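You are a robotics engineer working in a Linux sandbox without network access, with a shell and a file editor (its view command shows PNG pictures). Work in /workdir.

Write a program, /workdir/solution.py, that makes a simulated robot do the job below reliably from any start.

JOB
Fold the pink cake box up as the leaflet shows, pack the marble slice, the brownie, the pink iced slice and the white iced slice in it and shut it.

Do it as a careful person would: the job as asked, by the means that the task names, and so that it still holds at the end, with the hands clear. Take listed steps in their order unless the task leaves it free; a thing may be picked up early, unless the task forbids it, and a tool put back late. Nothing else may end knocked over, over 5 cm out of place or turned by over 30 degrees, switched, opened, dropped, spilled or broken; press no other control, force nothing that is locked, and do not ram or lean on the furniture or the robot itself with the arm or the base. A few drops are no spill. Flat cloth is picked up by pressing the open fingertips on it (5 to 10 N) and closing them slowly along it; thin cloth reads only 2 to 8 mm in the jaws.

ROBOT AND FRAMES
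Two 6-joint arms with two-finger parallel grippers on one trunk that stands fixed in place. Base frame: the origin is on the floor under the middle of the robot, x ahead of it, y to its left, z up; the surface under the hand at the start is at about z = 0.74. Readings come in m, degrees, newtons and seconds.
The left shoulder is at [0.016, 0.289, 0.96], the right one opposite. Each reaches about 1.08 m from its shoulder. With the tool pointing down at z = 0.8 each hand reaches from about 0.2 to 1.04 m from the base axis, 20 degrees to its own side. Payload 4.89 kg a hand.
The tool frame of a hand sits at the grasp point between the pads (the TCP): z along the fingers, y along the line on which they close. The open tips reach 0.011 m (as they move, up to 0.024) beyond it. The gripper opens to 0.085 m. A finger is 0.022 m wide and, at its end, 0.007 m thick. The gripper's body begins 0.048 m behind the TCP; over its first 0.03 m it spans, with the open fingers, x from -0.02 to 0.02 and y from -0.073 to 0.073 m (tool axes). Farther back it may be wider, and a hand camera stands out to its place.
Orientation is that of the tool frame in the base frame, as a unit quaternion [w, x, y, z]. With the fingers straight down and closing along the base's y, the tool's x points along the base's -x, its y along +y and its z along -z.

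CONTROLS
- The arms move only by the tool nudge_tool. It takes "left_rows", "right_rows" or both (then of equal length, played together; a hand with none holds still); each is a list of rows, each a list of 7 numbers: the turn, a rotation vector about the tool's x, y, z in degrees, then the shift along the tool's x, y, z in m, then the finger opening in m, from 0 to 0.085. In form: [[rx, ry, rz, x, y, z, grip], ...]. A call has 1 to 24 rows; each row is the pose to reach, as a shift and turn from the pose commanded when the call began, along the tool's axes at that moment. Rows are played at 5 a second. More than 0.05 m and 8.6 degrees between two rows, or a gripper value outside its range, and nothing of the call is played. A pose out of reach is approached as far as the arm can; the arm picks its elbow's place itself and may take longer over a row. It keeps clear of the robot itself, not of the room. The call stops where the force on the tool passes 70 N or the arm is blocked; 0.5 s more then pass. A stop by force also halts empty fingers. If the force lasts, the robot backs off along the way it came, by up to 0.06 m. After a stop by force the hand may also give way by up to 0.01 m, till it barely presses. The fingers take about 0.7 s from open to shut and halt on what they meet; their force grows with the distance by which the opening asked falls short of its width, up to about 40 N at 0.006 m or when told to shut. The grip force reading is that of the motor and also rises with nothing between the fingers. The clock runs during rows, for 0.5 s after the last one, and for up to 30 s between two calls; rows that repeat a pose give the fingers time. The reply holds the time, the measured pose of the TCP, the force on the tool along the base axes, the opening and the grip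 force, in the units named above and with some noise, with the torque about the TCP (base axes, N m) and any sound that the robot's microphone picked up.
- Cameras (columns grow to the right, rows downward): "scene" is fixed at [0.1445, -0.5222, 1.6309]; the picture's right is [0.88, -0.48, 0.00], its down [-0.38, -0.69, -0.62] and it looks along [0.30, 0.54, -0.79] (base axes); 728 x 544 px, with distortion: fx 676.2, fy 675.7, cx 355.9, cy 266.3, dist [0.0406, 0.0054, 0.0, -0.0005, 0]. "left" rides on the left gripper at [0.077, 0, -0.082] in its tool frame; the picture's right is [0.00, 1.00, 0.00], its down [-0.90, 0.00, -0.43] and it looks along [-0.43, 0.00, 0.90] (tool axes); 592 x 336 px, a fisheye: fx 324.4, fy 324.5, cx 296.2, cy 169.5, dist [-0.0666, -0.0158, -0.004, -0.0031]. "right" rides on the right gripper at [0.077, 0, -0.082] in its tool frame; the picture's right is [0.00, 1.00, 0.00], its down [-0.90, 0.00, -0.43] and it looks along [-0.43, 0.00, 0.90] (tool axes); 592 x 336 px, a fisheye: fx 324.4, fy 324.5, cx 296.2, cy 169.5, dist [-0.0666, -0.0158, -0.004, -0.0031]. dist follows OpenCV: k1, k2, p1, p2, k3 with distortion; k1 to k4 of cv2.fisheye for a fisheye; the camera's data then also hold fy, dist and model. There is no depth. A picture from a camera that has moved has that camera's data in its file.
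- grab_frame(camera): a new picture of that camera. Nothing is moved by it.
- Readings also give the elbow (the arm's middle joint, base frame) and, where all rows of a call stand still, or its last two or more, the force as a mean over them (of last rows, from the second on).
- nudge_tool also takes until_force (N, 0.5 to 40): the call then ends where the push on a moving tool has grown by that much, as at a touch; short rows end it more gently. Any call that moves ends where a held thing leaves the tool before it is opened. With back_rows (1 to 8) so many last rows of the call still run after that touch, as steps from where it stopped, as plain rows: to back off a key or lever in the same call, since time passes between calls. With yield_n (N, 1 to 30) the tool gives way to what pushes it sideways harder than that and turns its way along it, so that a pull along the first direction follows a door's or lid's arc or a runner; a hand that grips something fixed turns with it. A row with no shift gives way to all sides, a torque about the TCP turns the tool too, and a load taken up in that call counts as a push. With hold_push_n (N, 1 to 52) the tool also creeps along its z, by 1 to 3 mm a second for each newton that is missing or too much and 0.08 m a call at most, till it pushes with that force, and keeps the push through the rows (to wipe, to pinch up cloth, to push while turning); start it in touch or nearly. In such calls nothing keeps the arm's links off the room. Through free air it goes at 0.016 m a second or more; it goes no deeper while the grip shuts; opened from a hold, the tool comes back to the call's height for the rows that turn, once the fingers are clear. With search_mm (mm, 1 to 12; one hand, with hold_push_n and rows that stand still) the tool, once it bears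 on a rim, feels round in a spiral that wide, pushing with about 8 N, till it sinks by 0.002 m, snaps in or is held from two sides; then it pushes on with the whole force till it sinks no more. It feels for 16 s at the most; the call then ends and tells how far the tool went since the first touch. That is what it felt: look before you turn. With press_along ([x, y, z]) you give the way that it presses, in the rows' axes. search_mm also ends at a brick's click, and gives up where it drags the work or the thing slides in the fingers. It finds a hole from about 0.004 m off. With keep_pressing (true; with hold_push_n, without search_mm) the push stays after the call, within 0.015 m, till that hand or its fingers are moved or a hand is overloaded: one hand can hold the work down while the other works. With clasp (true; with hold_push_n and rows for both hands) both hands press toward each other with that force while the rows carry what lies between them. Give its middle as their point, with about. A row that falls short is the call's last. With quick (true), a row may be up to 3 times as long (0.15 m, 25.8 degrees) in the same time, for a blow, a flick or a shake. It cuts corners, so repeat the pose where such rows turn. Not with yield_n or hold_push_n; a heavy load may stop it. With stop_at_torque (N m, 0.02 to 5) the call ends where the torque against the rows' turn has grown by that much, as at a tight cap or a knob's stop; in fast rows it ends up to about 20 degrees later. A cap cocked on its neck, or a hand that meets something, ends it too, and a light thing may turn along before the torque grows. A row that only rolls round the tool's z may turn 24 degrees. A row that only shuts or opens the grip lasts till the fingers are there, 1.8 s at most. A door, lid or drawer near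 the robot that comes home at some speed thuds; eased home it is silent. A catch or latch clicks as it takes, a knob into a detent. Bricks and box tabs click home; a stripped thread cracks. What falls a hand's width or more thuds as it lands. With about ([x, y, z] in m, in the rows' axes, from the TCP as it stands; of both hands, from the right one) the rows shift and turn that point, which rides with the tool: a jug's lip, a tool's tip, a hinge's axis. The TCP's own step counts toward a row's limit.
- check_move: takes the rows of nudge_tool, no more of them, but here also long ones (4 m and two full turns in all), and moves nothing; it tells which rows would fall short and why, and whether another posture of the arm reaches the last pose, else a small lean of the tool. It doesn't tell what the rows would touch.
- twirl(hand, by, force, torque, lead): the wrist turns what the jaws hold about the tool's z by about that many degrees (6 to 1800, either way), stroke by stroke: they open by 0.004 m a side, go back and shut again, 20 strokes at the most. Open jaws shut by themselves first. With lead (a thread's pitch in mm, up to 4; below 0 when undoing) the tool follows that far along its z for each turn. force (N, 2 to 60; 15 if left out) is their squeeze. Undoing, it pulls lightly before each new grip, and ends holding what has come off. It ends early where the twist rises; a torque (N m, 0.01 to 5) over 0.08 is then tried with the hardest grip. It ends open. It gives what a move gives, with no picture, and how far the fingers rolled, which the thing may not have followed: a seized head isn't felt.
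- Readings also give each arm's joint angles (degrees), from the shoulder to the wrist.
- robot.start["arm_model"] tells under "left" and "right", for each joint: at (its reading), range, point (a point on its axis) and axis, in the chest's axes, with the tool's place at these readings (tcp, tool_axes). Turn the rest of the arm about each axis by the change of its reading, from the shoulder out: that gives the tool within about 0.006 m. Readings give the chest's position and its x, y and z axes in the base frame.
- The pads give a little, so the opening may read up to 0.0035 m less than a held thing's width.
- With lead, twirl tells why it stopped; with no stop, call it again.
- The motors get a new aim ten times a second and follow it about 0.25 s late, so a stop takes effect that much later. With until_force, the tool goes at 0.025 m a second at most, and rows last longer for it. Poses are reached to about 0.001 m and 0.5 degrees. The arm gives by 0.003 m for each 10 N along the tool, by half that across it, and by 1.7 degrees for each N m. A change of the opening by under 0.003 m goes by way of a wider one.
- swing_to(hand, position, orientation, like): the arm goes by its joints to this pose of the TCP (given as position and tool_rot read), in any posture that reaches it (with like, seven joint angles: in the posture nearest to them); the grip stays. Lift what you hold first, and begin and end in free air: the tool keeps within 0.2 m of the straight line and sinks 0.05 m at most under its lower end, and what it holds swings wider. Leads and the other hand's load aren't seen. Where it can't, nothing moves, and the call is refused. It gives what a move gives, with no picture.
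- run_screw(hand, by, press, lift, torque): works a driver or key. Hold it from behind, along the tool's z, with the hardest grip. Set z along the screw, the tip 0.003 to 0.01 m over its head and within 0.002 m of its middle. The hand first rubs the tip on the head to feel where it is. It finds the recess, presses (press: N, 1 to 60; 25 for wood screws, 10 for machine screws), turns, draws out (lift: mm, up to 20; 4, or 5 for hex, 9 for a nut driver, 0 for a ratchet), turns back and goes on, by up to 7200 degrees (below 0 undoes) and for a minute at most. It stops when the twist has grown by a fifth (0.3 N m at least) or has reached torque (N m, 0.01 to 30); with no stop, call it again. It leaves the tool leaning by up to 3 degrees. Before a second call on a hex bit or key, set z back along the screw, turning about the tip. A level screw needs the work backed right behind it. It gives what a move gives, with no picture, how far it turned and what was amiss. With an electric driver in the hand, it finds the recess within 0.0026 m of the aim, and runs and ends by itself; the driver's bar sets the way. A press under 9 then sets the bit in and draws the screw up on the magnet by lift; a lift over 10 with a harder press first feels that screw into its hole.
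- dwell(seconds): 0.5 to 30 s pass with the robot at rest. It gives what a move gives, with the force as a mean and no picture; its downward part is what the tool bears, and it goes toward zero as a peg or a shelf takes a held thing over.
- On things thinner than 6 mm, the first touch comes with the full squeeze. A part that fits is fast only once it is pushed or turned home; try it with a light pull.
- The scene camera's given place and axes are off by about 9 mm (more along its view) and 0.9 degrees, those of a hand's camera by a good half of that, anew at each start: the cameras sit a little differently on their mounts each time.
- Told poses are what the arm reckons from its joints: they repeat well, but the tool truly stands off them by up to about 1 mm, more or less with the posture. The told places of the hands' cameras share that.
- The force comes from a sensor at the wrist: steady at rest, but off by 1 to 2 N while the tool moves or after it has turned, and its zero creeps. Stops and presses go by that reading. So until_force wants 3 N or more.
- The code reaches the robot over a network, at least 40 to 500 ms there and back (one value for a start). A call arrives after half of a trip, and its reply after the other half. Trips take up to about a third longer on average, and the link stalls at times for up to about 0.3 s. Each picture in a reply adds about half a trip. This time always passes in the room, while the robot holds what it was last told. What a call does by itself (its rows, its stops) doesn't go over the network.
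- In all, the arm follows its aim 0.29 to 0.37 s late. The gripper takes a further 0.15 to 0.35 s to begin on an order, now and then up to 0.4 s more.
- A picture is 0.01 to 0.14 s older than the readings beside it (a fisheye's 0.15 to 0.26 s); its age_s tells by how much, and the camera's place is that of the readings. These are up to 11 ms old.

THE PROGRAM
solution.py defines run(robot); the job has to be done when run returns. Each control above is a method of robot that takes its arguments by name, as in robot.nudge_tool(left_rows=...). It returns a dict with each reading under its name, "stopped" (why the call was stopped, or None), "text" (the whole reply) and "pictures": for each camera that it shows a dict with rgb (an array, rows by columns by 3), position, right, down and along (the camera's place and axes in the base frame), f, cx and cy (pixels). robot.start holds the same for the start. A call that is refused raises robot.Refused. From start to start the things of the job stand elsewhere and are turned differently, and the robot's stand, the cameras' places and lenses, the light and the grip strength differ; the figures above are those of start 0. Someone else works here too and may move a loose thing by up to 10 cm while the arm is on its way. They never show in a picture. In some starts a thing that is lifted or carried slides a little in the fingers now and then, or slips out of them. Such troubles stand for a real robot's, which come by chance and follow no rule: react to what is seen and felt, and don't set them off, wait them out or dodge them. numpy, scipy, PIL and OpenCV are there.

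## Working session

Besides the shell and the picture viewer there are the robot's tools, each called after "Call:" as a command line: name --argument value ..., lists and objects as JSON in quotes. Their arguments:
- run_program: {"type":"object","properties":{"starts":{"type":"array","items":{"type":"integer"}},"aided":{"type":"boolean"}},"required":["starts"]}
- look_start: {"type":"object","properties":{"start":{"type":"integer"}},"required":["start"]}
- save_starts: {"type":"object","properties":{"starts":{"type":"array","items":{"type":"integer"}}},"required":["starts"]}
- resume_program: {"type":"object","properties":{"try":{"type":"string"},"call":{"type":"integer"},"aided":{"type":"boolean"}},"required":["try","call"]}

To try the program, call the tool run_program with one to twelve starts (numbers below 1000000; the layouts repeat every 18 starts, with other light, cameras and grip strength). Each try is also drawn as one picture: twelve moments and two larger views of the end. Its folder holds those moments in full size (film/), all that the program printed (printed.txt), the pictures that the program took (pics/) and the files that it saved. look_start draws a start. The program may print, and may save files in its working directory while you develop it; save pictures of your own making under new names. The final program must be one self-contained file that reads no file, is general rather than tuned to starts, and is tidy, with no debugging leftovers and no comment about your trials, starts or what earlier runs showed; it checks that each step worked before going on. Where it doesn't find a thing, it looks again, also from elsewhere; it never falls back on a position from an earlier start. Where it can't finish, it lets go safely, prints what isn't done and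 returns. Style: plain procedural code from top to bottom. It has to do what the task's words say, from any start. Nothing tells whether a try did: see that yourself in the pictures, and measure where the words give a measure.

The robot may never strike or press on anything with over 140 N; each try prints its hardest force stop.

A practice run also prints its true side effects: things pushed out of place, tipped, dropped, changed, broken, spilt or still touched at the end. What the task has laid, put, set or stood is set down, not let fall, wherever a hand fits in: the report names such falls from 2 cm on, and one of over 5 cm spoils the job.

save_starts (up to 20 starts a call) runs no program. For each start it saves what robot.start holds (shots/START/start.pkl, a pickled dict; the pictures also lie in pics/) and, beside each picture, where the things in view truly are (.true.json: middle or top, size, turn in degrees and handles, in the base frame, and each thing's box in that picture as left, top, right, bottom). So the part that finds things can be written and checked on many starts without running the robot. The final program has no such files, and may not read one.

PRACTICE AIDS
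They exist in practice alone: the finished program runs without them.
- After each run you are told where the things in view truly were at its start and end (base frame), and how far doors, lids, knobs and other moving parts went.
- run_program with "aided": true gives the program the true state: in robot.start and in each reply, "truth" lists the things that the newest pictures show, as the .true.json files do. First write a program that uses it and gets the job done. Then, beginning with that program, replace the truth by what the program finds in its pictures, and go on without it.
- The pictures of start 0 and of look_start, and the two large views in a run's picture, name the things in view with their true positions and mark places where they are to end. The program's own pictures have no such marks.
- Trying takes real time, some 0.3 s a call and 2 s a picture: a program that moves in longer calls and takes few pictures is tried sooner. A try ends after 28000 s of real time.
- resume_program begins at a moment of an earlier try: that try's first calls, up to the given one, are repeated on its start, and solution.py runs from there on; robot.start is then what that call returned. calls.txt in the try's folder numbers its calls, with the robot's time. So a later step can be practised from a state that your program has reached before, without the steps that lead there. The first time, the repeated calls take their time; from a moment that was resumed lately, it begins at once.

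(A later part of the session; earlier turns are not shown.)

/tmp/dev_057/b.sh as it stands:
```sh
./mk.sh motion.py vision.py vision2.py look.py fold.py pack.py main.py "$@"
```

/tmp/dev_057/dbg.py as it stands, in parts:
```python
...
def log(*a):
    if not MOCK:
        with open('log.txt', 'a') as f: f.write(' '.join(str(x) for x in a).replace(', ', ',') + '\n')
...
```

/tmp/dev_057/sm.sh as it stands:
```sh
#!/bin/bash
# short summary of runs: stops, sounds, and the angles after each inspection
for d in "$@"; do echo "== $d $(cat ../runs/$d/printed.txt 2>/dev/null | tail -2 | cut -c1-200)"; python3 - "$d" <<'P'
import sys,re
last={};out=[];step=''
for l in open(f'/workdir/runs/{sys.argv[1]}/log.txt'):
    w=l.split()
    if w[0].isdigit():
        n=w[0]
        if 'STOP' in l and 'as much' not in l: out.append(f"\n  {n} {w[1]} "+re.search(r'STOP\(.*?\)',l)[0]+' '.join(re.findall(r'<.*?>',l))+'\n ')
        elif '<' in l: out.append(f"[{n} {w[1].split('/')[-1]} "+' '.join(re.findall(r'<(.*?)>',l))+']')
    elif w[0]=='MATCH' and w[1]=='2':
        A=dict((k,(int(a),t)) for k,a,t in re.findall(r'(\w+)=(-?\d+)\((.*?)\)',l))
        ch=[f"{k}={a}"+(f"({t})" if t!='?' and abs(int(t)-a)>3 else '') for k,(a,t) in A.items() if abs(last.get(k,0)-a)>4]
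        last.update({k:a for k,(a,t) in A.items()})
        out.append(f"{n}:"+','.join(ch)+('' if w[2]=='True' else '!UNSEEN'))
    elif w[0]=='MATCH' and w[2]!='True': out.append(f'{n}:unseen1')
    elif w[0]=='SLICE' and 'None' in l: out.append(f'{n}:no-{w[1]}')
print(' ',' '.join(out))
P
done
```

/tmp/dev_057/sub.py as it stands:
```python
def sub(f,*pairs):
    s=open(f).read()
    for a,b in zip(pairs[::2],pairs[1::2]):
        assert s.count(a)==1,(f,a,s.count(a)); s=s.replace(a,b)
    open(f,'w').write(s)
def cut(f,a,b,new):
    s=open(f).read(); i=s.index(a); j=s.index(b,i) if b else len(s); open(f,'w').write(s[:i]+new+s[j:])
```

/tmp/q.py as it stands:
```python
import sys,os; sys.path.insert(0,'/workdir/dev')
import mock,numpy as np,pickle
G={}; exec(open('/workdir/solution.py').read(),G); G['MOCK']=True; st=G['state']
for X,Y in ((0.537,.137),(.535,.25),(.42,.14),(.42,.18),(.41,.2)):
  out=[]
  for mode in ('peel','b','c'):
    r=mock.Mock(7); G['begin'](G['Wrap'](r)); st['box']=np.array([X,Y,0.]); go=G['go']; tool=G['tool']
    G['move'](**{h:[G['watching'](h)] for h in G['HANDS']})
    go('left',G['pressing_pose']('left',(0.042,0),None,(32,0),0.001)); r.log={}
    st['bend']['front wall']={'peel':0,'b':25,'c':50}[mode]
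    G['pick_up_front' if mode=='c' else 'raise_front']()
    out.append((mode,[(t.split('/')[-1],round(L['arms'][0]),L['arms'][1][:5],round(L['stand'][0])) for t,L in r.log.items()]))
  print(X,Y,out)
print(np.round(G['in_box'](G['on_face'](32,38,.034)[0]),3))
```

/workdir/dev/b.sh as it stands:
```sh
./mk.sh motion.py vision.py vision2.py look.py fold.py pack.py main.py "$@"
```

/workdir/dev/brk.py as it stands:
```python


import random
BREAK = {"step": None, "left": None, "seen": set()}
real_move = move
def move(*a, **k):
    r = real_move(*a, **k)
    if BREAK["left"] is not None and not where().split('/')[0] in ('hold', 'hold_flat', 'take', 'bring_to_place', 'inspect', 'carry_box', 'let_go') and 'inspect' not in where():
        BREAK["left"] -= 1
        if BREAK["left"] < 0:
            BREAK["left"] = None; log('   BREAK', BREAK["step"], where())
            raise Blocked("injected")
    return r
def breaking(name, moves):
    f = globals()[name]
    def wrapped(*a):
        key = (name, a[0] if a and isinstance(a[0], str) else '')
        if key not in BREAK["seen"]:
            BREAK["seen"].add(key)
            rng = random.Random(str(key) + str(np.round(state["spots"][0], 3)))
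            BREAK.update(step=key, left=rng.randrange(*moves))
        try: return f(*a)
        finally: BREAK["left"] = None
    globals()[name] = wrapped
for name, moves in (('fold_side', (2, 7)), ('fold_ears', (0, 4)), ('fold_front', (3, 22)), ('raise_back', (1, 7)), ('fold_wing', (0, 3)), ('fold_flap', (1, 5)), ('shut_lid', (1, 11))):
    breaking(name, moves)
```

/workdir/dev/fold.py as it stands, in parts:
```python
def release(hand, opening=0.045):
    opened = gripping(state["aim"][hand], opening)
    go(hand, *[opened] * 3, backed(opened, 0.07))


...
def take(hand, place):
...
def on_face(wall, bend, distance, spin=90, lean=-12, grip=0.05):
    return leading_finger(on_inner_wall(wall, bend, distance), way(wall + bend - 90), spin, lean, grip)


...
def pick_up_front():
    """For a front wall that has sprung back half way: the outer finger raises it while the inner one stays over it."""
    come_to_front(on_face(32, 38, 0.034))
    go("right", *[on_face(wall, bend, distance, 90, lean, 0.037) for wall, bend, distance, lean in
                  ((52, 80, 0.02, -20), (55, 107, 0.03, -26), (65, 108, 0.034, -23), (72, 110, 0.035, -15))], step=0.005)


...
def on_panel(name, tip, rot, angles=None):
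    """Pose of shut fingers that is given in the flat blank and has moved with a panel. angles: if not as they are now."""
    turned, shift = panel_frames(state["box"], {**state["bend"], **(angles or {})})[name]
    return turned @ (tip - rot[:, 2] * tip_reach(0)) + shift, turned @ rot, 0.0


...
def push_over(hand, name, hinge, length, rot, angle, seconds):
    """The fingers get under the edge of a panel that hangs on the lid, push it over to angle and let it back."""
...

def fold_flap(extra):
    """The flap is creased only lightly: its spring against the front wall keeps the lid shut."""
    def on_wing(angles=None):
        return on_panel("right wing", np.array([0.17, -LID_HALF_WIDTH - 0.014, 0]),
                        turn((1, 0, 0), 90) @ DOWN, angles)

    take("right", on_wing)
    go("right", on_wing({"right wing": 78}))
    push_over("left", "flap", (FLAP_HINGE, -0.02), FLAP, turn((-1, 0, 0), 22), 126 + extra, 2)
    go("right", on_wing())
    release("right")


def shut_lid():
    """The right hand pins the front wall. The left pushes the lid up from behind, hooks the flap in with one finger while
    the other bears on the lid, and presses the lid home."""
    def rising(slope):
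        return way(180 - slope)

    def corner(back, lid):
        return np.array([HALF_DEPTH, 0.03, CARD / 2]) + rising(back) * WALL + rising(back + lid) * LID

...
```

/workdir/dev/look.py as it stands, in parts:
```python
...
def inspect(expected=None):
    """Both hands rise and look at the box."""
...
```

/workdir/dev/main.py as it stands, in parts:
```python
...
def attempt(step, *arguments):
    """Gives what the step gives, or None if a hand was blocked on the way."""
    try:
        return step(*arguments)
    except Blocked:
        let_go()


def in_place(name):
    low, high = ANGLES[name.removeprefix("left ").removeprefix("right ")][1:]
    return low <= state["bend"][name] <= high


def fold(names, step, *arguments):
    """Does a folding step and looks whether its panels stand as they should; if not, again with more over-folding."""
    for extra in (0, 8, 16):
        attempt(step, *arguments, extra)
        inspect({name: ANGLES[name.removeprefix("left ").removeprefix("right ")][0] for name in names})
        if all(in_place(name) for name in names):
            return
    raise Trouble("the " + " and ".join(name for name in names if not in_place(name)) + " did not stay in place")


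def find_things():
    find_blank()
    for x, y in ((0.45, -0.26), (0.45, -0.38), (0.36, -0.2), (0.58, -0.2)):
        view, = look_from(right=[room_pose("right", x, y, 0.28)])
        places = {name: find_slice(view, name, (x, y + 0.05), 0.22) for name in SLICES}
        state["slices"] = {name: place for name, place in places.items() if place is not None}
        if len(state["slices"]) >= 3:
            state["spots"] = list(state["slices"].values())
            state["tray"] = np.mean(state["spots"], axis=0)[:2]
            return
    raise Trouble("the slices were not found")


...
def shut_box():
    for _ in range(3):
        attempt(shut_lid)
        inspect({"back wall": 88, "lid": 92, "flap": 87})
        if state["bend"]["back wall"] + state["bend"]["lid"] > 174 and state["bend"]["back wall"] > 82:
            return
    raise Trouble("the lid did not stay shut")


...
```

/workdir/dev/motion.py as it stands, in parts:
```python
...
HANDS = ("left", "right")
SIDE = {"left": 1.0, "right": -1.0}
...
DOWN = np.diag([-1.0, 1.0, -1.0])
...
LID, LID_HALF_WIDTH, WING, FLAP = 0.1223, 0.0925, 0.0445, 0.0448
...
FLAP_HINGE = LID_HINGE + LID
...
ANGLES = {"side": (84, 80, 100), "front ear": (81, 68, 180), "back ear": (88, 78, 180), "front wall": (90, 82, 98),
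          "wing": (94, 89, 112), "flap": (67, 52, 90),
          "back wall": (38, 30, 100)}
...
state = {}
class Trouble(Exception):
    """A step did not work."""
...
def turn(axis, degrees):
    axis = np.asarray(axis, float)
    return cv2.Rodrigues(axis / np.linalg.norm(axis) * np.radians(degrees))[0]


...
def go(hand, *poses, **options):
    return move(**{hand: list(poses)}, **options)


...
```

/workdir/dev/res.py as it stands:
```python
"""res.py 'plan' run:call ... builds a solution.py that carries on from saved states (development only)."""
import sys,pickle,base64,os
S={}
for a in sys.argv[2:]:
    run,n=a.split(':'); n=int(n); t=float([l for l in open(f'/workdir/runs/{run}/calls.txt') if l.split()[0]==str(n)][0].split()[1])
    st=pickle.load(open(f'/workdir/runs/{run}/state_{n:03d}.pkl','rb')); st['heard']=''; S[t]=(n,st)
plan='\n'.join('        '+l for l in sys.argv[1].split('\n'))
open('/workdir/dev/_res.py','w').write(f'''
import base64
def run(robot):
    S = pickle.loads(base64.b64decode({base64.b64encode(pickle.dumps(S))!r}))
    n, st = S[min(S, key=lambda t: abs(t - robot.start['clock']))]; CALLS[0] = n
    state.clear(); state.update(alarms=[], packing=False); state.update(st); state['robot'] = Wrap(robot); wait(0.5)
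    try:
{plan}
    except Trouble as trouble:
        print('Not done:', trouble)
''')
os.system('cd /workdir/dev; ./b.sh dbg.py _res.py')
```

Call:
resume_program --try "072_start43" --call 167 --aided true

```text
start 43: the program ran to its end; ended at 401 s after 45 calls; force stops 0; side effects: none; picture: runs/077_start43/film.png
truly, at the start (base frame, m): pink cake box middle [0.508, 0.181, 0.741], turned -91.0 degrees; marble slice middle [0.457, -0.132, 0.755], turned -170.0 degrees; pink cake box inside top [0.509, 0.181, 0.742], turned -91.0 degrees; brownie middle [0.375, -0.147, 0.755], turned -170.0 degrees; pink iced slice middle [0.393, -0.246, 0.755], turned -170.0 degrees; white iced slice middle [0.475, -0.231, 0.755], turned -170.0 degrees; pink cake box back wall middle [0.599, 0.18, 0.741], turned to -0.0 degrees (shut 90.0, open 0.0); pink cake box right side middle [0.507, 0.059, 0.741], turned to -0.0 degrees (shut 90.0, open 0.0); pink cake box right back ear middle [0.596, 0.058, 0.741], turned to 0.0 degrees (shut 90.0, open 0.0); pink cake box front wall middle [0.418, 0.182, 0.741], turned to -0.0 degrees (shut 90.0, open 0.0); pink cake box lid middle [0.686, 0.179, 0.741], turned to 0.0 degrees (shut 90.0, open 0.0); pink cake box right front ear middle [0.415, 0.061, 0.741], turned to -0.0 degrees (shut 90.0, open 0.0); pink cake box wall top middle [0.389, 0.183, 0.741], turned to -0.0 degrees (shut 90.0, open 0.0); pink cake box left side middle [0.51, 0.303, 0.741], turned to -0.0 degrees (shut 90.0, open 0.0); pink cake box left back ear middle [0.6, 0.302, 0.741], turned to 0.0 degrees (shut 90.0, open 0.0); pink cake box right lid wing middle [0.688, 0.066, 0.741], turned to 0.0 degrees (shut 90.0, open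 0.0)
truly, at the end (base frame, m): pink cake box middle [0.537, 0.135, 0.741], turned -90.0 degrees; marble slice middle [0.457, -0.132, 0.755], turned -170.0 degrees; pink cake box inside top [0.538, 0.135, 0.742], turned -90.0 degrees; brownie middle [0.375, -0.147, 0.755], turned -170.0 degrees; pink iced slice middle [0.393, -0.246, 0.755], turned -170.0 degrees; white iced slice middle [0.475, -0.231, 0.755], turned -170.0 degrees; pink cake box right back ear middle [0.6, 0.066, 0.767], turned to 88.6 degrees (shut 90.0, open 0.0); pink cake box right side middle [0.537, 0.039, 0.767], turned to 89.2 degrees (shut 90.0, open 0.0); pink cake box left back ear middle [0.6, 0.204, 0.767], turned to 88.4 degrees (shut 90.0, open 0.0); pink cake box left side middle [0.537, 0.231, 0.767], turned to 89.2 degrees (shut 90.0, open 0.0); pink cake box wall top middle [0.474, 0.135, 0.793], turned to 88.0 degrees (shut 90.0, open 0.0); pink cake box inner wall middle [0.477, 0.135, 0.768], turned to 91.2 degrees (shut 90.0, open 0.0); pink cake box front wall middle [0.472, 0.135, 0.767], turned to 89.5 degrees (shut 90.0, open 0.0); pink cake box back wall middle [0.628, 0.135, 0.741], turned to -0.2 degrees (shut 90.0, open 0.0); pink cake box right lid wing middle [0.718, 0.023, 0.741], turned to 0.1 degrees (shut 90.0, open 0.0); pink cake box left lid wing middle [0.718, 0.247, 0.741], turned to 0.6 degrees (shut 90.0, open 0.0)
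truly, parts that move: pink cake box back wall turns from 90 (shut) to 0 (open) degrees: -0 at the start, -0.2 to 0.3 on the way, -0.2 at the end; pink cake box right side turns from 90 (shut) to 0 (open) degrees: -0 at the start, -0 to 90.5 on the way, 89.2 at the end; pink cake box right back ear turns from 90 (shut) to 0 (open) degrees: 0 at the start, 0 to 88.7 on the way, 88.6 at the end; pink cake box front wall turns from 90 (shut) to 0 (open) degrees: -0 at the start, -0 to 90.5 on the way, 89.5 at the end; pink cake box lid turns from 90 (shut) to 0 (open) degrees: 0 at the start, -0.3 to 0 on the way, -0 at the end; pink cake box right front ear turns from 90 (shut) to 0 (open) degrees: -0 at the start, -0 to 108.3 on the way, 89.6 at the end; pink cake box wall top turns from 90 (shut) to 0 (open) degrees: -0 at the start, -0 to 88 on the way, 88 at the end; pink cake box left side turns from 90 (shut) to 0 (open) degrees: -0 at the start, -0 to 91.6 on the way, 89.2 at the end
```

```bash
cd /workdir/dev; f(){ awk -v a=$2 -v b=$3 '$1+0>0{n=$1+0} n>=a&&n<=b' ../runs/$1/log.txt | grep -v -E ' pic (left|right) \|$|SAVED|MATCH' | sed -E 's/ t[0-9]+ / /; s/ Fl\[[^]]*\]//; s/ box=[^ ]*//; s/STOP\([^)]*\)/LEFT/; s/^([0-9]+) [a-z_]*\//\1 /' | cut -c1-130; }; f 077_start43 174 186; echo; f 077_start43 194 201; echo;  f 076_start27 242 250; ./sm.sh 077_start43
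```

```text
174 come_to_front R[-153.9,0.1,56.1] g49.9 |
175 pick_up_front R[-63.0,-0.3,48.7] g36.8 | fw=71 lfe=106 ls=90 rfe=105 rs=90
176 roll R[-57.7,0.2,48.3] g36.8/4N Fr[-5,-2,6] | fw=75 iw=88 lfe=107 ls=92 rfe=100 rs=91
177 roll R[-51.1,0.4,46.8] g32.8/7N Fr[-7,-2,18] | fw=85 iw=105 rfe=89 rs=87
178 roll R[-49.1,0.4,45.8] g32.5/14N Fr[-8,-6,30] | fw=88 iw=111 lfe=108
179 roll R[-47.8,0.4,45.1] g31.3/32N Fr[0,-8,40] | fw=90 iw=116 lfe=107 rfe=90
180 release R[-52.9,0.1,96.0] g38.9 | fw=51 iw=74 lfe=83 ls=84 rfe=84 rs=84
181 release L[80.0,-1.8,49.8] g22.3 | rfe=83
182 let_go L[79.7,-0.3,200.5] g20.0 |
183 inspect L[48.7,101.5,249.7] g85.3 R[50.9,-99.9,249.4] g85.3 |
184 inspect |

194 roll R[-58.6,-0.0,46.6] g36.8 | fw=84 iw=89 lfe=89 ls=86 rfe=89 rs=86
195 roll R[-52.3,0.3,38.9] g32.8 | fw=86 iw=97 ls=88 rs=88
196 roll R[-51.2,-0.4,31.7] g29.9 | fw=87 iw=104 ls=89 rs=89
197 roll R[-53.8,0.1,26.0] g23.2 | fw=89 iw=114 lfe=90 ls=88 rfe=90 rs=88
198 roll R[-57.8,-0.0,21.4] g15.1 | fw=90 iw=123
199 roll_front R[-60.4,0.3,16.0] g6.1/37N Fr[6,0,6] | fw=91 iw=126
200 latch_front L[-62.0,78.6,59.0] g0.0 Fr[1,-1,8] | bw=-0 iw=125
201 press_down L[-61.6,79.0,56.9] g0.0 Fr[0,-1,10] | bw=0 iw=124

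243 come_to_front R[-155.8,-0.3,57.8] g50.5 |
244 pick_up_front R[-65.4,-0.8,49.6] g37.5 | fw=69 iw=83 lfe=88 rfe=88 wt=29
245 roll R[-60.0,0.0,46.5] g35.6 Fr[-3,1,0] | fw=76 iw=87 lfe=89 ls=89 rfe=89 rs=89 wt=30
246 roll R[-53.4,-0.6,39.5] g32.7 | fw=85 iw=93 ls=90 rs=90 wt=32
247 roll R[-53.0,-0.9,33.1] g28.4 | fw=89 iw=102 lfe=90 rfe=90 wt=33
248 roll R[-53.9,0.4,25.1] g23.2 Fr[-3,-1,0] | fw=90 iw=112 wt=37
249 roll R[-59.1,0.9,22.4] g12.7/3N Fr[-4,2,3] | fw=91 iw=125 wt=42
250 roll_front R[-62.2,0.4,20.9] g5.9/40N Fr[-7,-5,17] | iw=127 wt=53
== 077_start43 
  186:fw=34(51),wt=85,iw=13(74),ls=84,lfe=82,lbe=91,rs=85,rfe=79(83),rbe=110(89) [204 press_down heard: click,click] 212:fw=88,wt=90,iw=90,ls=90,lfe=90,lbe=96(88),rs=90,rfe=90
```

```bash
cd /workdir/dev; cat > /tmp/e.py <<'EOF'
import sys; sys.path.insert(0,'/workdir/dev')
from sub import sub,cut
sub('fold.py','''    go("right", *[on_face(wall, bend, distance, 90, lean, 0.037) for wall, bend, distance, lean in
                  ((52, 80, 0.02, -20), (55, 107, 0.03, -26), (65, 108, 0.034, -23), (72, 110, 0.035, -15))], step=0.005)
''','''    stages = ((52, 75, 0.02, -20), (55, 100, 0.03, -29), (65, 99, 0.031, -27), (73, 99, 0.032, -21), (76, 107, 0.035, -14))
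    go("right", *[on_face(wall, bend, distance, 90, lean, 0.038) for wall, bend, distance, lean in stages], step=0.005)
''')
EOF
python3 /tmp/e.py; ./b.sh dbg.py; python3 /tmp/q.py | sed -E "s/\[\('peel'.*\('c',/c/" | head -n 4; python3 - <<'EOF'
import glob,re
o=[]
for f in sorted(glob.glob('/workdir/runs/0[5-7]*/log.txt')):
    if '075' in f: continue
    c=None
    for l in open(f):
        if '/crease' in l: c='ls' if ' L[' in l else 'rs' if ' R[' in l else c
        if c and 'MATCH 2' in l:
            m=re.search(' '+c+r'=(-?\d+)',l); o.append(int(m[1]) if m else -99); c=None
import collections; print(sorted(collections.Counter(o).items()))
EOF
python3 res.py 'lock_front()' 072_start43:167 075_start27:236 075_start34:195 075_start21:186
```

```text
0.537 0.137 c [('come_to_front', 60, 'upper', 152), ('pick_up_front', 58, 'link-', 156)])]
0.535 0.25 c [('come_to_front', 24, 'upper', 150), ('pick_up_front', 25, 'upper', 154)])]
0.42 0.14 c [('come_to_front', 44, 'upper', 53), ('pick_up_front', 45, 'upper', 61)])]
0.42 0.18 c [('come_to_front', 17, 'upper', 53), ('pick_up_front', 18, 'upper', 61)])]
[(82, 1), (83, 11), (84, 34), (85, 16)]
```

Call:
resume_program --try "072_start43" --call 167 --aided true

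```text
start 43: the program ran to its end; ended at 362 s after 27 calls; force stops 0; side effects: none; picture: runs/078_start43/film.png
truly, at the start (base frame, m): pink cake box middle [0.508, 0.181, 0.741], turned -91.0 degrees; marble slice middle [0.457, -0.132, 0.755], turned -170.0 degrees; pink cake box inside top [0.509, 0.181, 0.742], turned -91.0 degrees; brownie middle [0.375, -0.147, 0.755], turned -170.0 degrees; pink iced slice middle [0.393, -0.246, 0.755], turned -170.0 degrees; white iced slice middle [0.475, -0.231, 0.755], turned -170.0 degrees; pink cake box back wall middle [0.599, 0.18, 0.741], turned to -0.0 degrees (shut 90.0, open 0.0); pink cake box right side middle [0.507, 0.059, 0.741], turned to -0.0 degrees (shut 90.0, open 0.0); pink cake box right back ear middle [0.596, 0.058, 0.741], turned to 0.0 degrees (shut 90.0, open 0.0); pink cake box front wall middle [0.418, 0.182, 0.741], turned to -0.0 degrees (shut 90.0, open 0.0); pink cake box lid middle [0.686, 0.179, 0.741], turned to 0.0 degrees (shut 90.0, open 0.0); pink cake box right front ear middle [0.415, 0.061, 0.741], turned to -0.0 degrees (shut 90.0, open 0.0); pink cake box wall top middle [0.389, 0.183, 0.741], turned to -0.0 degrees (shut 90.0, open 0.0); pink cake box left side middle [0.51, 0.303, 0.741], turned to -0.0 degrees (shut 90.0, open 0.0); pink cake box left back ear middle [0.6, 0.302, 0.741], turned to 0.0 degrees (shut 90.0, open 0.0); pink cake box right lid wing middle [0.688, 0.066, 0.741], turned to 0.0 degrees (shut 90.0, open 0.0)
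truly, at the end (base frame, m): pink cake box middle [0.536, 0.135, 0.741], turned -90.0 degrees; marble slice middle [0.457, -0.132, 0.755], turned -170.0 degrees; pink cake box inside top [0.538, 0.135, 0.742], turned -90.0 degrees; brownie middle [0.375, -0.147, 0.755], turned -170.0 degrees; pink iced slice middle [0.393, -0.246, 0.755], turned -170.0 degrees; white iced slice middle [0.475, -0.231, 0.755], turned -170.0 degrees; pink cake box right back ear middle [0.599, 0.067, 0.767], turned to 88.6 degrees (shut 90.0, open 0.0); pink cake box left back ear middle [0.599, 0.204, 0.767], turned to 88.3 degrees (shut 90.0, open 0.0); pink cake box right side middle [0.537, 0.039, 0.767], turned to 89.2 degrees (shut 90.0, open 0.0); pink cake box left side middle [0.536, 0.232, 0.767], turned to 89.2 degrees (shut 90.0, open 0.0); pink cake box wall top middle [0.474, 0.135, 0.793], turned to 88.9 degrees (shut 90.0, open 0.0); pink cake box inner wall middle [0.477, 0.135, 0.768], turned to 90.3 degrees (shut 90.0, open 0.0); pink cake box front wall middle [0.472, 0.135, 0.767], turned to 89.5 degrees (shut 90.0, open 0.0); pink cake box back wall middle [0.627, 0.135, 0.741], turned to -0.2 degrees (shut 90.0, open 0.0); pink cake box right lid wing middle [0.718, 0.023, 0.741], turned to 0.1 degrees (shut 90.0, open 0.0); pink cake box left lid wing middle [0.717, 0.248, 0.741], turned to 0.2 degrees (shut 90.0, open 0.0)
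truly, parts that move: pink cake box back wall turns from 90 (shut) to 0 (open) degrees: -0 at the start, -0.2 to 0.2 on the way, -0.2 at the end; pink cake box right side turns from 90 (shut) to 0 (open) degrees: -0 at the start, -0 to 89.8 on the way, 89.2 at the end; pink cake box right back ear turns from 90 (shut) to 0 (open) degrees: 0 at the start, 0 to 88.7 on the way, 88.6 at the end; pink cake box front wall turns from 90 (shut) to 0 (open) degrees: -0 at the start, -0 to 90.5 on the way, 89.5 at the end; pink cake box lid turns from 90 (shut) to 0 (open) degrees: 0 at the start, -0.2 to 0 on the way, -0.1 at the end; pink cake box right front ear turns from 90 (shut) to 0 (open) degrees: -0 at the start, -0 to 101.2 on the way, 89.6 at the end; pink cake box wall top turns from 90 (shut) to 0 (open) degrees: -0 at the start, -0 to 88.9 on the way, 88.9 at the end; pink cake box left side turns from 90 (shut) to 0 (open) degrees: -0 at the start, -0 to 89.8 on the way, 89.2 at the end
```

Call:
resume_program --try "075_start27" --call 236 --aided true

```text
start 27: the program ran to its end; ended at 575 s after 28 calls; force stops 0; side effects: none; picture: runs/079_start27/film.png
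truly, at the start (base frame, m): pink cake box middle [0.443, 0.207, 0.741], turned -77.0 degrees; marble slice middle [0.559, -0.074, 0.755], turned 154.0 degrees; pink cake box inside top [0.444, 0.207, 0.742], turned -77.0 degrees; brownie middle [0.483, -0.037, 0.755], turned 154.0 degrees; pink iced slice middle [0.439, -0.127, 0.755], turned 154.0 degrees; white iced slice middle [0.515, -0.164, 0.755], turned 154.0 degrees; pink cake box back wall middle [0.531, 0.228, 0.741], turned to -0.0 degrees (shut 90.0, open 0.0); pink cake box lid middle [0.616, 0.248, 0.741], turned to -0.0 degrees (shut 90.0, open 0.0); pink cake box right lid wing middle [0.645, 0.14, 0.741], turned to 0.0 degrees (shut 90.0, open 0.0); pink cake box right back ear middle [0.558, 0.109, 0.741], turned to 0.0 degrees (shut 90.0, open 0.0); pink cake box lid flap middle [0.696, 0.267, 0.741], turned to -0.0 degrees (shut 90.0, open 0.0); pink cake box left lid wing middle [0.593, 0.358, 0.741], turned to 0.0 degrees (shut 90.0, open 0.0); pink cake box right side middle [0.471, 0.088, 0.741], turned to -0.0 degrees (shut 90.0, open 0.0); pink cake box left back ear middle [0.502, 0.346, 0.741], turned to 0.0 degrees (shut 90.0, open 0.0); pink cake box left side middle [0.415, 0.326, 0.741], turned to -0.0 degrees (shut 90.0, open 0.0); cake finger tray middle [0.499, -0.101, 0.745], turned 154.0 degrees
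truly, at the end (base frame, m): pink cake box middle [0.54, 0.234, 0.741], turned -89.0 degrees; marble slice middle [0.559, -0.074, 0.755], turned 154.0 degrees; pink cake box inside top [0.541, 0.234, 0.742], turned -89.0 degrees; brownie middle [0.483, -0.037, 0.755], turned 154.0 degrees; pink iced slice middle [0.439, -0.127, 0.755], turned 154.0 degrees; white iced slice middle [0.515, -0.164, 0.755], turned 154.0 degrees; pink cake box right back ear middle [0.598, 0.166, 0.767], turned to 99.4 degrees (shut 90.0, open 0.0); pink cake box left back ear middle [0.595, 0.304, 0.767], turned to 100.6 degrees (shut 90.0, open 0.0); pink cake box right side middle [0.541, 0.138, 0.767], turned to 89.3 degrees (shut 90.0, open 0.0); pink cake box left side middle [0.538, 0.33, 0.767], turned to 89.3 degrees (shut 90.0, open 0.0); pink cake box wall top middle [0.477, 0.233, 0.793], turned to 90.5 degrees (shut 90.0, open 0.0); pink cake box inner wall middle [0.48, 0.233, 0.767], turned to 88.7 degrees (shut 90.0, open 0.0); pink cake box front wall middle [0.475, 0.233, 0.767], turned to 89.5 degrees (shut 90.0, open 0.0); pink cake box back wall middle [0.63, 0.236, 0.741], turned to -0.1 degrees (shut 90.0, open 0.0); pink cake box right lid wing middle [0.723, 0.125, 0.741], turned to 0.1 degrees (shut 90.0, open 0.0); pink cake box left lid wing middle [0.718, 0.35, 0.741], turned to 0.1 degrees (shut 90.0, open 0.0)
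truly, parts that move: pink cake box back wall turns from 90 (shut) to 0 (open) degrees: -0 at the start, -0.1 to 0.3 on the way, -0.1 at the end; pink cake box lid turns from 90 (shut) to 0 (open) degrees: -0 at the start, -0.3 to -0 on the way, -0.2 at the end; pink cake box right lid wing turns from 90 (shut) to 0 (open) degrees: 0 at the start, 0 to 0.1 on the way, 0.1 at the end; pink cake box right back ear turns from 90 (shut) to 0 (open) degrees: 0 at the start, 0 to 99.7 on the way, 99.4 at the end; pink cake box lid flap turns from 90 (shut) to 0 (open) degrees: -0 at the start, -0 to -0 on the way, -0 at the end; pink cake box left lid wing turns from 90 (shut) to 0 (open) degrees: 0 at the start, 0 to 0.1 on the way, 0.1 at the end; pink cake box right side turns from 90 (shut) to 0 (open) degrees: -0 at the start, -0 to 89.8 on the way, 89.3 at the end; pink cake box left back ear turns from 90 (shut) to 0 (open) degrees: 0 at the start, 0 to 100.8 on the way, 100.6 at the end
```

```bash
cd /workdir/dev; mkdir -p old/v79; cp motion.py vision.py vision2.py look.py fold.py pack.py main.py old/v79/; ./b.sh dbg.py brk.py
```

```text
(no output)
```

Call:
run_program --starts '[21,34,30]' --aided true

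```text
start 21: the program ran to its end; ended at 1123 s after 505 calls; force stops 2, the hardest at 79 N; side effects: none; picture: runs/080_start21/film.png
truly, at the start (base frame, m): pink cake box middle [0.478, 0.265, 0.741], turned -61.0 degrees; marble slice middle [0.571, -0.137, 0.755], turned 162.0 degrees; pink cake box inside top [0.479, 0.266, 0.742], turned -61.0 degrees; brownie middle [0.492, -0.111, 0.755], turned 162.0 degrees; pink iced slice middle [0.46, -0.206, 0.755], turned 162.0 degrees; white iced slice middle [0.54, -0.232, 0.755], turned 162.0 degrees; pink cake box right lid wing middle [0.69, 0.254, 0.741], turned to 0.0 degrees (shut 90.0, open 0.0); cake finger tray middle [0.516, -0.171, 0.745], turned 162.0 degrees; pink cake box right back ear middle [0.615, 0.202, 0.741], turned to 0.0 degrees (shut 90.0, open 0.0); pink cake box lid middle [0.634, 0.351, 0.741], turned to 0.0 degrees (shut 90.0, open 0.0); pink cake box back wall middle [0.557, 0.309, 0.741], turned to -0.0 degrees (shut 90.0, open 0.0); pink cake box lid flap middle [0.706, 0.391, 0.741], turned to -0.0 degrees (shut 90.0, open 0.0); box leaflet middle [0.945, 0.286, 0.873], turned -91.0 degrees; pink cake box right side middle [0.536, 0.158, 0.741], turned to -0.0 degrees (shut 90.0, open 0.0); pink cake box left lid wing middle [0.583, 0.451, 0.741], turned to 0.0 degrees (shut 90.0, open 0.0); pink cake box left back ear middle [0.498, 0.415, 0.741], turned to 0.0 degrees (shut 90.0, open 0.0)
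truly, at the end (base frame, m): pink cake box middle [0.443, 0.201, 0.741], turned -70.0 degrees; marble slice middle [0.391, 0.262, 0.753], turned 106.0 degrees; pink cake box inside top [0.444, 0.201, 0.742], turned -70.0 degrees; brownie middle [0.404, 0.215, 0.753], turned 110.0 degrees; pink iced slice middle [0.418, 0.175, 0.753], turned 110.0 degrees; white iced slice middle [0.432, 0.132, 0.753], turned 112.0 degrees; pink cake box lid flap middle [0.573, 0.248, 0.901], turned to 75.0 degrees (shut 90.0, open 0.0); pink cake box left lid wing middle [0.518, 0.324, 0.844], turned to 97.1 degrees (shut 90.0, open 0.0); pink cake box lid middle [0.564, 0.245, 0.832], turned to 20.3 degrees (shut 90.0, open 0.0); pink cake box right lid wing middle [0.582, 0.149, 0.844], turned to 80.3 degrees (shut 90.0, open 0.0); pink cake box left back ear middle [0.475, 0.289, 0.77], turned to 94.5 degrees (shut 90.0, open 0.0); pink cake box left side middle [0.409, 0.294, 0.767], turned to 83.0 degrees (shut 90.0, open 0.0); pink cake box inner wall middle [0.365, 0.172, 0.793], turned to 74.5 degrees (shut 90.0, open 0.0); pink cake box right side middle [0.478, 0.106, 0.767], turned to 80.1 degrees (shut 90.0, open 0.0); pink cake box right front ear middle [0.403, 0.109, 0.771], turned to 76.2 degrees (shut 90.0, open 0.0); pink cake box back wall middle [0.521, 0.229, 0.759], turned to 44.0 degrees (shut 90.0, open 0.0)
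truly, parts that move: pink cake box right lid wing turns from 90 (shut) to 0 (open) degrees: 0 at the start, 0 to 166.4 on the way, 80.3 at the end; pink cake box right back ear turns from 90 (shut) to 0 (open) degrees: 0 at the start, -27.7 to 166.9 on the way, 100 at the end; pink cake box lid turns from 90 (shut) to 0 (open) degrees: 0 at the start, -2.3 to 42.4 on the way, 20.3 at the end; pink cake box back wall turns from 90 (shut) to 0 (open) degrees: -0 at the start, -2.4 to 92.5 on the way, 44 at the end; pink cake box lid flap turns from 90 (shut) to 0 (open) degrees: -0 at the start, -0.3 to 133.9 on the way, 75 at the end; pink cake box right side turns from 90 (shut) to 0 (open) degrees: -0 at the start, -0 to 149.7 on the way, 80.1 at the end; pink cake box left lid wing turns from 90 (shut) to 0 (open) degrees: 0 at the start, -3.5 to 162.4 on the way, 97.1 at the end; pink cake box left back ear turns from 90 (shut) to 0 (open) degrees: 0 at the start, -9.7 to 161 on the way, 94.5 at the end
Stopped: the lid did not stay shut. Not done: shut the box.

start 34: the program ran to its end; ended at 869 s after 471 calls; force stops 0; side effects: none; picture: runs/080_start34/film.png
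truly, at the start (base frame, m): pink cake box middle [0.357, 0.141, 0.741], turned -58.0 degrees; marble slice middle [0.343, -0.175, 0.755], turned -115.0 degrees; pink cake box inside top [0.358, 0.142, 0.742], turned -58.0 degrees; brownie middle [0.307, -0.251, 0.755], turned -115.0 degrees; pink iced slice middle [0.397, -0.294, 0.755], turned -115.0 degrees; white iced slice middle [0.433, -0.218, 0.755], turned -115.0 degrees; pink cake box right lid wing middle [0.57, 0.141, 0.741], turned to 0.0 degrees (shut 90.0, open 0.0); pink cake box right back ear middle [0.497, 0.085, 0.741], turned to 0.0 degrees (shut 90.0, open 0.0); pink cake box lid middle [0.508, 0.234, 0.741], turned to -0.0 degrees (shut 90.0, open 0.0); cake finger tray middle [0.37, -0.234, 0.745], turned -115.0 degrees; pink cake box back wall middle [0.434, 0.189, 0.741], turned to -0.0 degrees (shut 90.0, open 0.0); pink cake box right side middle [0.42, 0.037, 0.741], turned to -0.0 degrees (shut 90.0, open 0.0); pink cake box lid flap middle [0.579, 0.278, 0.741], turned to -0.0 degrees (shut 90.0, open 0.0); box leaflet middle [0.851, 0.223, 0.873], turned -92.0 degrees; pink cake box left lid wing middle [0.452, 0.332, 0.741], turned to 0.0 degrees (shut 90.0, open 0.0); pink cake box right front ear middle [0.342, -0.01, 0.741], turned to -0.0 degrees (shut 90.0, open 0.0)
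truly, at the end (base frame, m): pink cake box middle [0.42, 0.143, 0.741], turned -90.0 degrees; pink cake box right lid wing middle [0.422, 0.031, 0.798], turned to -10.4 degrees (shut 90.0, open 0.0); pink cake box left lid wing middle [0.42, 0.232, 0.775], turned to 98.5 degrees (shut 90.0, open 0.0); pink cake box lid middle [0.424, 0.143, 0.795], turned to 89.1 degrees (shut 90.0, open 0.0); pink cake box right side middle [0.421, 0.046, 0.767], turned to 88.9 degrees (shut 90.0, open 0.0); pink cake box left side middle [0.42, 0.239, 0.767], turned to 89.2 degrees (shut 90.0, open 0.0); pink cake box back wall middle [0.485, 0.143, 0.767], turned to 89.3 degrees (shut 90.0, open 0.0); pink cake box wall top middle [0.358, 0.142, 0.794], turned to 76.0 degrees (shut 90.0, open 0.0); pink cake box left front ear middle [0.357, 0.21, 0.767], turned to 89.6 degrees (shut 90.0, open 0.0); pink cake box lid flap middle [0.363, 0.142, 0.774], turned to 90.9 degrees (shut 90.0, open 0.0); pink cake box inner wall middle [0.36, 0.142, 0.769], turned to 103.0 degrees (shut 90.0, open 0.0); pink cake box front wall middle [0.355, 0.142, 0.767], turned to 89.6 degrees (shut 90.0, open 0.0); cake finger tray middle [0.37, -0.234, 0.745], turned -115.0 degrees; box leaflet middle [0.851, 0.223, 0.873], turned -92.0 degrees
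truly, parts that move: pink cake box right lid wing turns from 90 (shut) to 0 (open) degrees: 0 at the start, -16.6 to 161.4 on the way, -10.4 at the end; pink cake box right back ear turns from 90 (shut) to 0 (open) degrees: 0 at the start, -26 to 162.7 on the way, 94.9 at the end; pink cake box lid turns from 90 (shut) to 0 (open) degrees: -0 at the start, -1.3 to 91.7 on the way, 89.1 at the end; pink cake box back wall turns from 90 (shut) to 0 (open) degrees: -0 at the start, -2.4 to 91.3 on the way, 89.3 at the end; pink cake box right side turns from 90 (shut) to 0 (open) degrees: -0 at the start, -0 to 148.4 on the way, 88.9 at the end; pink cake box lid flap turns from 90 (shut) to 0 (open) degrees: -0 at the start, -0.2 to 132.8 on the way, 90.9 at the end; pink cake box left lid wing turns from 90 (shut) to 0 (open) degrees: 0 at the start, 0 to 165.1 on the way, 98.5 at the end; pink cake box right front ear turns from 90 (shut) to 0 (open) degrees: -0 at the start, -26 to 152.1 on the way, 89.6 at the end

start 30: the program ran to its end; ended at 841 s after 469 calls; force stops 0; side effects: none; picture: runs/080_start30/film.png
truly, at the start (base frame, m): pink cake box middle [0.431, 0.223, 0.741], turned -107.0 degrees; marble slice middle [0.477, -0.259, 0.755], turned 88.0 degrees; pink cake box inside top [0.432, 0.223, 0.742], turned -107.0 degrees; brownie middle [0.479, -0.175, 0.755], turned 88.0 degrees; pink iced slice middle [0.379, -0.172, 0.755], turned 88.0 degrees; white iced slice middle [0.377, -0.256, 0.755], turned 88.0 degrees; pink cake box lid flap middle [0.681, 0.149, 0.741], turned to -0.0 degrees (shut 90.0, open 0.0); pink cake box lid middle [0.601, 0.173, 0.741], turned to 0.0 degrees (shut 90.0, open 0.0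); pink cake box right lid wing middle [0.573, 0.064, 0.741], turned to 0.0 degrees (shut 90.0, open 0.0); pink cake box back wall middle [0.518, 0.198, 0.741], turned to -0.0 degrees (shut 90.0, open 0.0); pink cake box left lid wing middle [0.637, 0.279, 0.741], turned to 0.0 degrees (shut 90.0, open 0.0); box leaflet middle [0.9, 0.174, 0.873], turned -92.0 degrees; pink cake box right back ear middle [0.483, 0.081, 0.741], turned to 0.0 degrees (shut 90.0, open 0.0); pink cake box left back ear middle [0.552, 0.314, 0.741], turned to 0.0 degrees (shut 90.0, open 0.0); pink cake box right side middle [0.396, 0.106, 0.741], turned to -0.0 degrees (shut 90.0, open 0.0); churn bridge middle [0.581, -0.715, 0.793], turned -90.0 degrees
truly, at the end (base frame, m): pink cake box right lid wing middle [0.422, 0.052, 0.773], turned to 96.6 degrees (shut 90.0, open 0.0); pink cake box left lid wing middle [0.421, 0.232, 0.773], turned to 97.9 degrees (shut 90.0, open 0.0); pink cake box lid middle [0.425, 0.142, 0.793], turned to 92.4 degrees (shut 90.0, open 0.0); pink cake box right side middle [0.42, 0.046, 0.767], turned to 89.7 degrees (shut 90.0, open 0.0); pink cake box left side middle [0.419, 0.238, 0.767], turned to 89.4 degrees (shut 90.0, open 0.0); pink cake box back wall middle [0.485, 0.142, 0.767], turned to 87.7 degrees (shut 90.0, open 0.0); pink cake box wall top middle [0.357, 0.142, 0.793], turned to 81.4 degrees (shut 90.0, open 0.0); pink cake box lid flap middle [0.363, 0.142, 0.771], turned to 87.4 degrees (shut 90.0, open 0.0); pink cake box inner wall middle [0.36, 0.142, 0.768], turned to 97.7 degrees (shut 90.0, open 0.0); pink cake box front wall middle [0.355, 0.142, 0.767], turned to 89.5 degrees (shut 90.0, open 0.0); cake finger tray middle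 [0.428, -0.215, 0.745], turned 88.0 degrees
truly, parts that move: pink cake box lid flap turns from 90 (shut) to 0 (open) degrees: -0 at the start, -0.2 to 124.8 on the way, 87.4 at the end; pink cake box lid turns from 90 (shut) to 0 (open) degrees: 0 at the start, -1.7 to 92.9 on the way, 92.4 at the end; pink cake box right lid wing turns from 90 (shut) to 0 (open) degrees: 0 at the start, 0 to 163.4 on the way, 96.6 at the end; pink cake box back wall turns from 90 (shut) to 0 (open) degrees: -0 at the start, -2.4 to 87.7 on the way, 87.7 at the end; pink cake box left lid wing turns from 90 (shut) to 0 (open) degrees: 0 at the start, 0 to 164.8 on the way, 97.9 at the end; pink cake box right back ear turns from 90 (shut) to 0 (open) degrees: 0 at the start, -27.7 to 161 on the way, 89.5 at the end; pink cake box left back ear turns from 90 (shut) to 0 (open) degrees: 0 at the start, -27.7 to 160.9 on the way, 89.5 at the end; pink cake box right side turns from 90 (shut) to 0 (open) degrees: -0 at the start, -0 to 149.4 on the way, 89.7 at the end
```

```bash
cd /workdir/dev; ./b.sh; ./sm.sh 080_start21 080_start34 080_start30 | grep -v '^ *$' | awk '/^==/{p=0;print} /raise_back/{p=1} p' | cut -c1-330
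```

```text
== 080_start21 Stopped: the lid did not stay shut. Not done: shut the box.
  BREAK@244 raise_back 252:bw=6 268:bw=39(7) 
  BREAK@273 fold_wing/push_over 281:lw=85 290: 302:lw=98 
  BREAK@306 fold_wing/push_over 314: 326:rw=101 
  BREAK@334 fold_flap/push_over 342:flap=69,rw=81 422: 
  434 shut_box/shut_lid STOP(row 3 : the held thing left the tool; the commande)
  435 shut_box/shut_lid STOP(row 5 : the force on the tool passed its limit at )
  443:bw=42,lid=19,rw=77 452:rw=83 
  464 shut_box/shut_lid STOP(row 4 : the force on the tool passed its limit at )
  472:rw=77 481: 501:bw=13(44),lid=31(20),flap=50(75),rw=44(80)
== 080_start34 
  BREAK@229 raise_back 237:bw=25 253:bw=40(26) 
  BREAK@257 fold_wing/push_over 265: 277:lw=99 
  BREAK@284 fold_wing/push_over 292:rw=95 
  BREAK@297 fold_flap/push_over 305:rw=78 319:flap=74 399: 
  411 shut_box/shut_lid STOP(row 4 : the held thing left the tool; the commande)
  BREAK@412 shut_box/shut_lid 420:bw=45,lid=31,rw=53 429: 450:bw=89,lid=80(88),flap=87(92),rw=3(-9) 471:lid=90
== 080_start30 
  BREAK@255 raise_back/release 263:bw=39 
  BREAK@268 fold_wing/push_over 276:lw=67(81) 285: 297:lw=99 
  BREAK@302 fold_wing/push_over 310:rw=64(82) 319: 331:rw=98 
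  BREAK@340 fold_flap 348:flap=69 428: 
  BREAK@440 shut_box/shut_lid 448:bw=45(38),lid=33 469:bw=86,lid=93,flap=87
```

```bash
cd /workdir/dev; for r in ../runs/07[14]*; do grep 'MATCH 2' $r/log.txt | tail -n 2 | grep -o -E ' (lw|rw)=[0-9-]+' | tr -d '\n'; echo -n ' |'; done; echo; cat > /tmp/e.py <<'EOF'
import sys; sys.path.insert(0,'/workdir/dev')
from sub import sub,cut
cut('fold.py','def fold_flap(extra):','def shut_lid():','''def on_wing(hand, angle=None):
    """The jaws reach in over the edge of the wing on the hand's side. angle: the wing's, if not as it is now."""
    name, s = hand + " wing", SIDE[hand]
    return on_panel(name, np.array([0.17, s * (LID_HALF_WIDTH + 0.014), 0]), turn((1, 0, 0), -90 * s) @ DOWN,
                    angle and {name: angle})


def fold_flap(extra):
    """The flap is creased only lightly: its spring against the front wall keeps the lid shut."""
    take("right", lambda: on_wing("right"))
    go("right", on_wing("right", 78))
    push_over("left", "flap", (FLAP_HINGE, -0.02), FLAP, turn((-1, 0, 0), 22), 126 + extra, 2)
    go("right", on_wing("right", max(state["bend"]["right wing"], 95)))
    release("right")


def square_wing(hand, extra):
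    """Turns a wing that has been bent outward back in, so that it will pass inside the wall."""
    take(hand, lambda: on_wing(hand))
    go(hand, *[on_wing(hand, angle) for angle in (90, 106 + extra, 106 + extra, 97)])
    release(hand)


''')
cut('main.py','def fold(names, step','def find_things','''def fold(names, step, *arguments):
    """Repeats a folding step, each time with more over-folding, until its panels are seen to stand as they should."""
    extras = [0, 8, 16]
    while astray := [name for name in names if not in_place(name)]:
        if not extras:
            raise Trouble(f"the {' and '.join(astray)} did not stay in place")
        attempt(step, *arguments, extras.pop(0))
        inspect({name: angles_of(name)[0] for name in names})


''')
sub('main.py','''def in_place(name):
    low, high = ANGLES[name.removeprefix("left ").removeprefix("right ")][1:]
''','''def angles_of(name):
    return ANGLES[name.removeprefix("left ").removeprefix("right ")]


def in_place(name):
    _, low, high = angles_of(name)
''','''        attempt(shut_lid)
''','''        if state["bend"]["lid"] < 50:
            for hand in HANDS:
                fold([hand + " wing"], square_wing, hand)
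        attempt(shut_lid)
''','''state["bend"]["back wall"] > 82:
''','''state["bend"]["back wall"] > 82:
            if min(state["bend"][hand + " wing"] for hand in HANDS) < 60:
                raise Trouble("a wing of the lid stands outside the box")
''')
EOF
python3 /tmp/e.py; cat > /tmp/x.py <<'EOF'


_sb = shut_box
def shut_box():
    state["bend"].update({"left wing": 80, "right wing": 60}); _sb()
EOF
cp /tmp/x.py _x.py; ./b.sh dbg.py _x.py; python3 mockrun.py 3 5 9 2>&1 | tail -n 4 | cut -c1-600; python3 res.py 'inspect()
take("left", lambda: on_wing("left")); go("left", on_wing("left", 72)); wait(3); release("left"); inspect({"left wing": 75})
shut_box()' 080_start21:342
```

```text
 lw=95 rw=95 lw=94 rw=94 | lw=96 rw=95 lw=95 rw=95 | | lw=92 rw=97 lw=91 rw=97 | lw=96 rw=96 lw=95 rw=95 | lw=95 rw=95 lw=95 rw=94 | lw=94 rw=96 lw=93 rw=95 | lw=94 rw=97 lw=93 rw=96 | lw=94 rw=96 lw=94 rw=96 | lw=94 rw=95 lw=94 rw=94 | lw=94 rw=96 lw=94 rw=95 | lw=95 rw=95 lw=94 rw=95 |
3 t=592 calls=248 [0.42  0.153 0.   ] [make_room/calibrate: elbow 22 (right)]  [lock_front/fold_front: arms 15 (link-10.005/knob)] 
5 t=572 calls=242 [0.426 0.183 0.   ]  [lock_front/fold_front: arms 15 (link-10.005/knob)] 
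9 t=590 calls=248 [0.42 0.23 0.  ]  [lock_front/fold_front: arms 15 (link-10.005/knob)] 
```

Call:
resume_program --try "080_start21" --call 342 --aided true

```text
start 21: the program ran to its end; ended at 903 s after 54 calls; force stops 0; side effects: none; picture: runs/081_start21/film.png
truly, at the start (base frame, m): pink cake box middle [0.478, 0.265, 0.741], turned -61.0 degrees; marble slice middle [0.571, -0.137, 0.755], turned 162.0 degrees; pink cake box inside top [0.479, 0.266, 0.742], turned -61.0 degrees; brownie middle [0.492, -0.111, 0.755], turned 162.0 degrees; pink iced slice middle [0.46, -0.206, 0.755], turned 162.0 degrees; white iced slice middle [0.54, -0.232, 0.755], turned 162.0 degrees; pink cake box right lid wing middle [0.69, 0.254, 0.741], turned to 0.0 degrees (shut 90.0, open 0.0); cake finger tray middle [0.516, -0.171, 0.745], turned 162.0 degrees; pink cake box right back ear middle [0.615, 0.202, 0.741], turned to 0.0 degrees (shut 90.0, open 0.0); pink cake box lid middle [0.634, 0.351, 0.741], turned to 0.0 degrees (shut 90.0, open 0.0); pink cake box back wall middle [0.557, 0.309, 0.741], turned to -0.0 degrees (shut 90.0, open 0.0); pink cake box lid flap middle [0.706, 0.391, 0.741], turned to -0.0 degrees (shut 90.0, open 0.0); box leaflet middle [0.945, 0.286, 0.873], turned -91.0 degrees; pink cake box right side middle [0.536, 0.158, 0.741], turned to -0.0 degrees (shut 90.0, open 0.0); pink cake box left lid wing middle [0.583, 0.451, 0.741], turned to 0.0 degrees (shut 90.0, open 0.0); pink cake box left back ear middle [0.498, 0.415, 0.741], turned to 0.0 degrees (shut 90.0, open 0.0)
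truly, at the end (base frame, m): marble slice middle [0.571, -0.137, 0.755], turned 162.0 degrees; brownie middle [0.492, -0.111, 0.755], turned 162.0 degrees; pink iced slice middle [0.46, -0.206, 0.755], turned 162.0 degrees; white iced slice middle [0.54, -0.232, 0.755], turned 162.0 degrees; pink cake box right lid wing middle [0.421, 0.073, 0.773], turned to 97.2 degrees (shut 90.0, open 0.0); pink cake box left lid wing middle [0.422, 0.253, 0.772], turned to 96.5 degrees (shut 90.0, open 0.0); pink cake box lid middle [0.424, 0.163, 0.792], turned to 93.1 degrees (shut 90.0, open 0.0); pink cake box right side middle [0.418, 0.066, 0.767], turned to 89.5 degrees (shut 90.0, open 0.0); pink cake box left side middle [0.42, 0.259, 0.767], turned to 89.5 degrees (shut 90.0, open 0.0); pink cake box wall top middle [0.356, 0.163, 0.793], turned to 81.4 degrees (shut 90.0, open 0.0); pink cake box back wall middle [0.485, 0.162, 0.767], turned to 87.8 degrees (shut 90.0, open 0.0); pink cake box inner wall middle [0.359, 0.163, 0.768], turned to 97.8 degrees (shut 90.0, open 0.0); pink cake box front wall middle [0.354, 0.163, 0.767], turned to 89.5 degrees (shut 90.0, open 0.0); cake finger tray middle [0.516, -0.171, 0.745], turned 162.0 degrees
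truly, parts that move: pink cake box right lid wing turns from 90 (shut) to 0 (open) degrees: 0 at the start, 0 to 166.4 on the way, 97.2 at the end; pink cake box right back ear turns from 90 (shut) to 0 (open) degrees: 0 at the start, -27.7 to 166.9 on the way, 90.2 at the end; pink cake box lid turns from 90 (shut) to 0 (open) degrees: 0 at the start, -2.3 to 93.1 on the way, 93.1 at the end; pink cake box back wall turns from 90 (shut) to 0 (open) degrees: -0 at the start, -2.4 to 87.8 on the way, 87.8 at the end; pink cake box lid flap turns from 90 (shut) to 0 (open) degrees: -0 at the start, -0.3 to 122.2 on the way, 86.8 at the end; pink cake box right side turns from 90 (shut) to 0 (open) degrees: -0 at the start, -0 to 149.7 on the way, 89.5 at the end; pink cake box left lid wing turns from 90 (shut) to 0 (open) degrees: 0 at the start, -3.5 to 162.4 on the way, 96.5 at the end; pink cake box left back ear turns from 90 (shut) to 0 (open) degrees: 0 at the start, -9.7 to 161 on the way, 90.1 at the end
```

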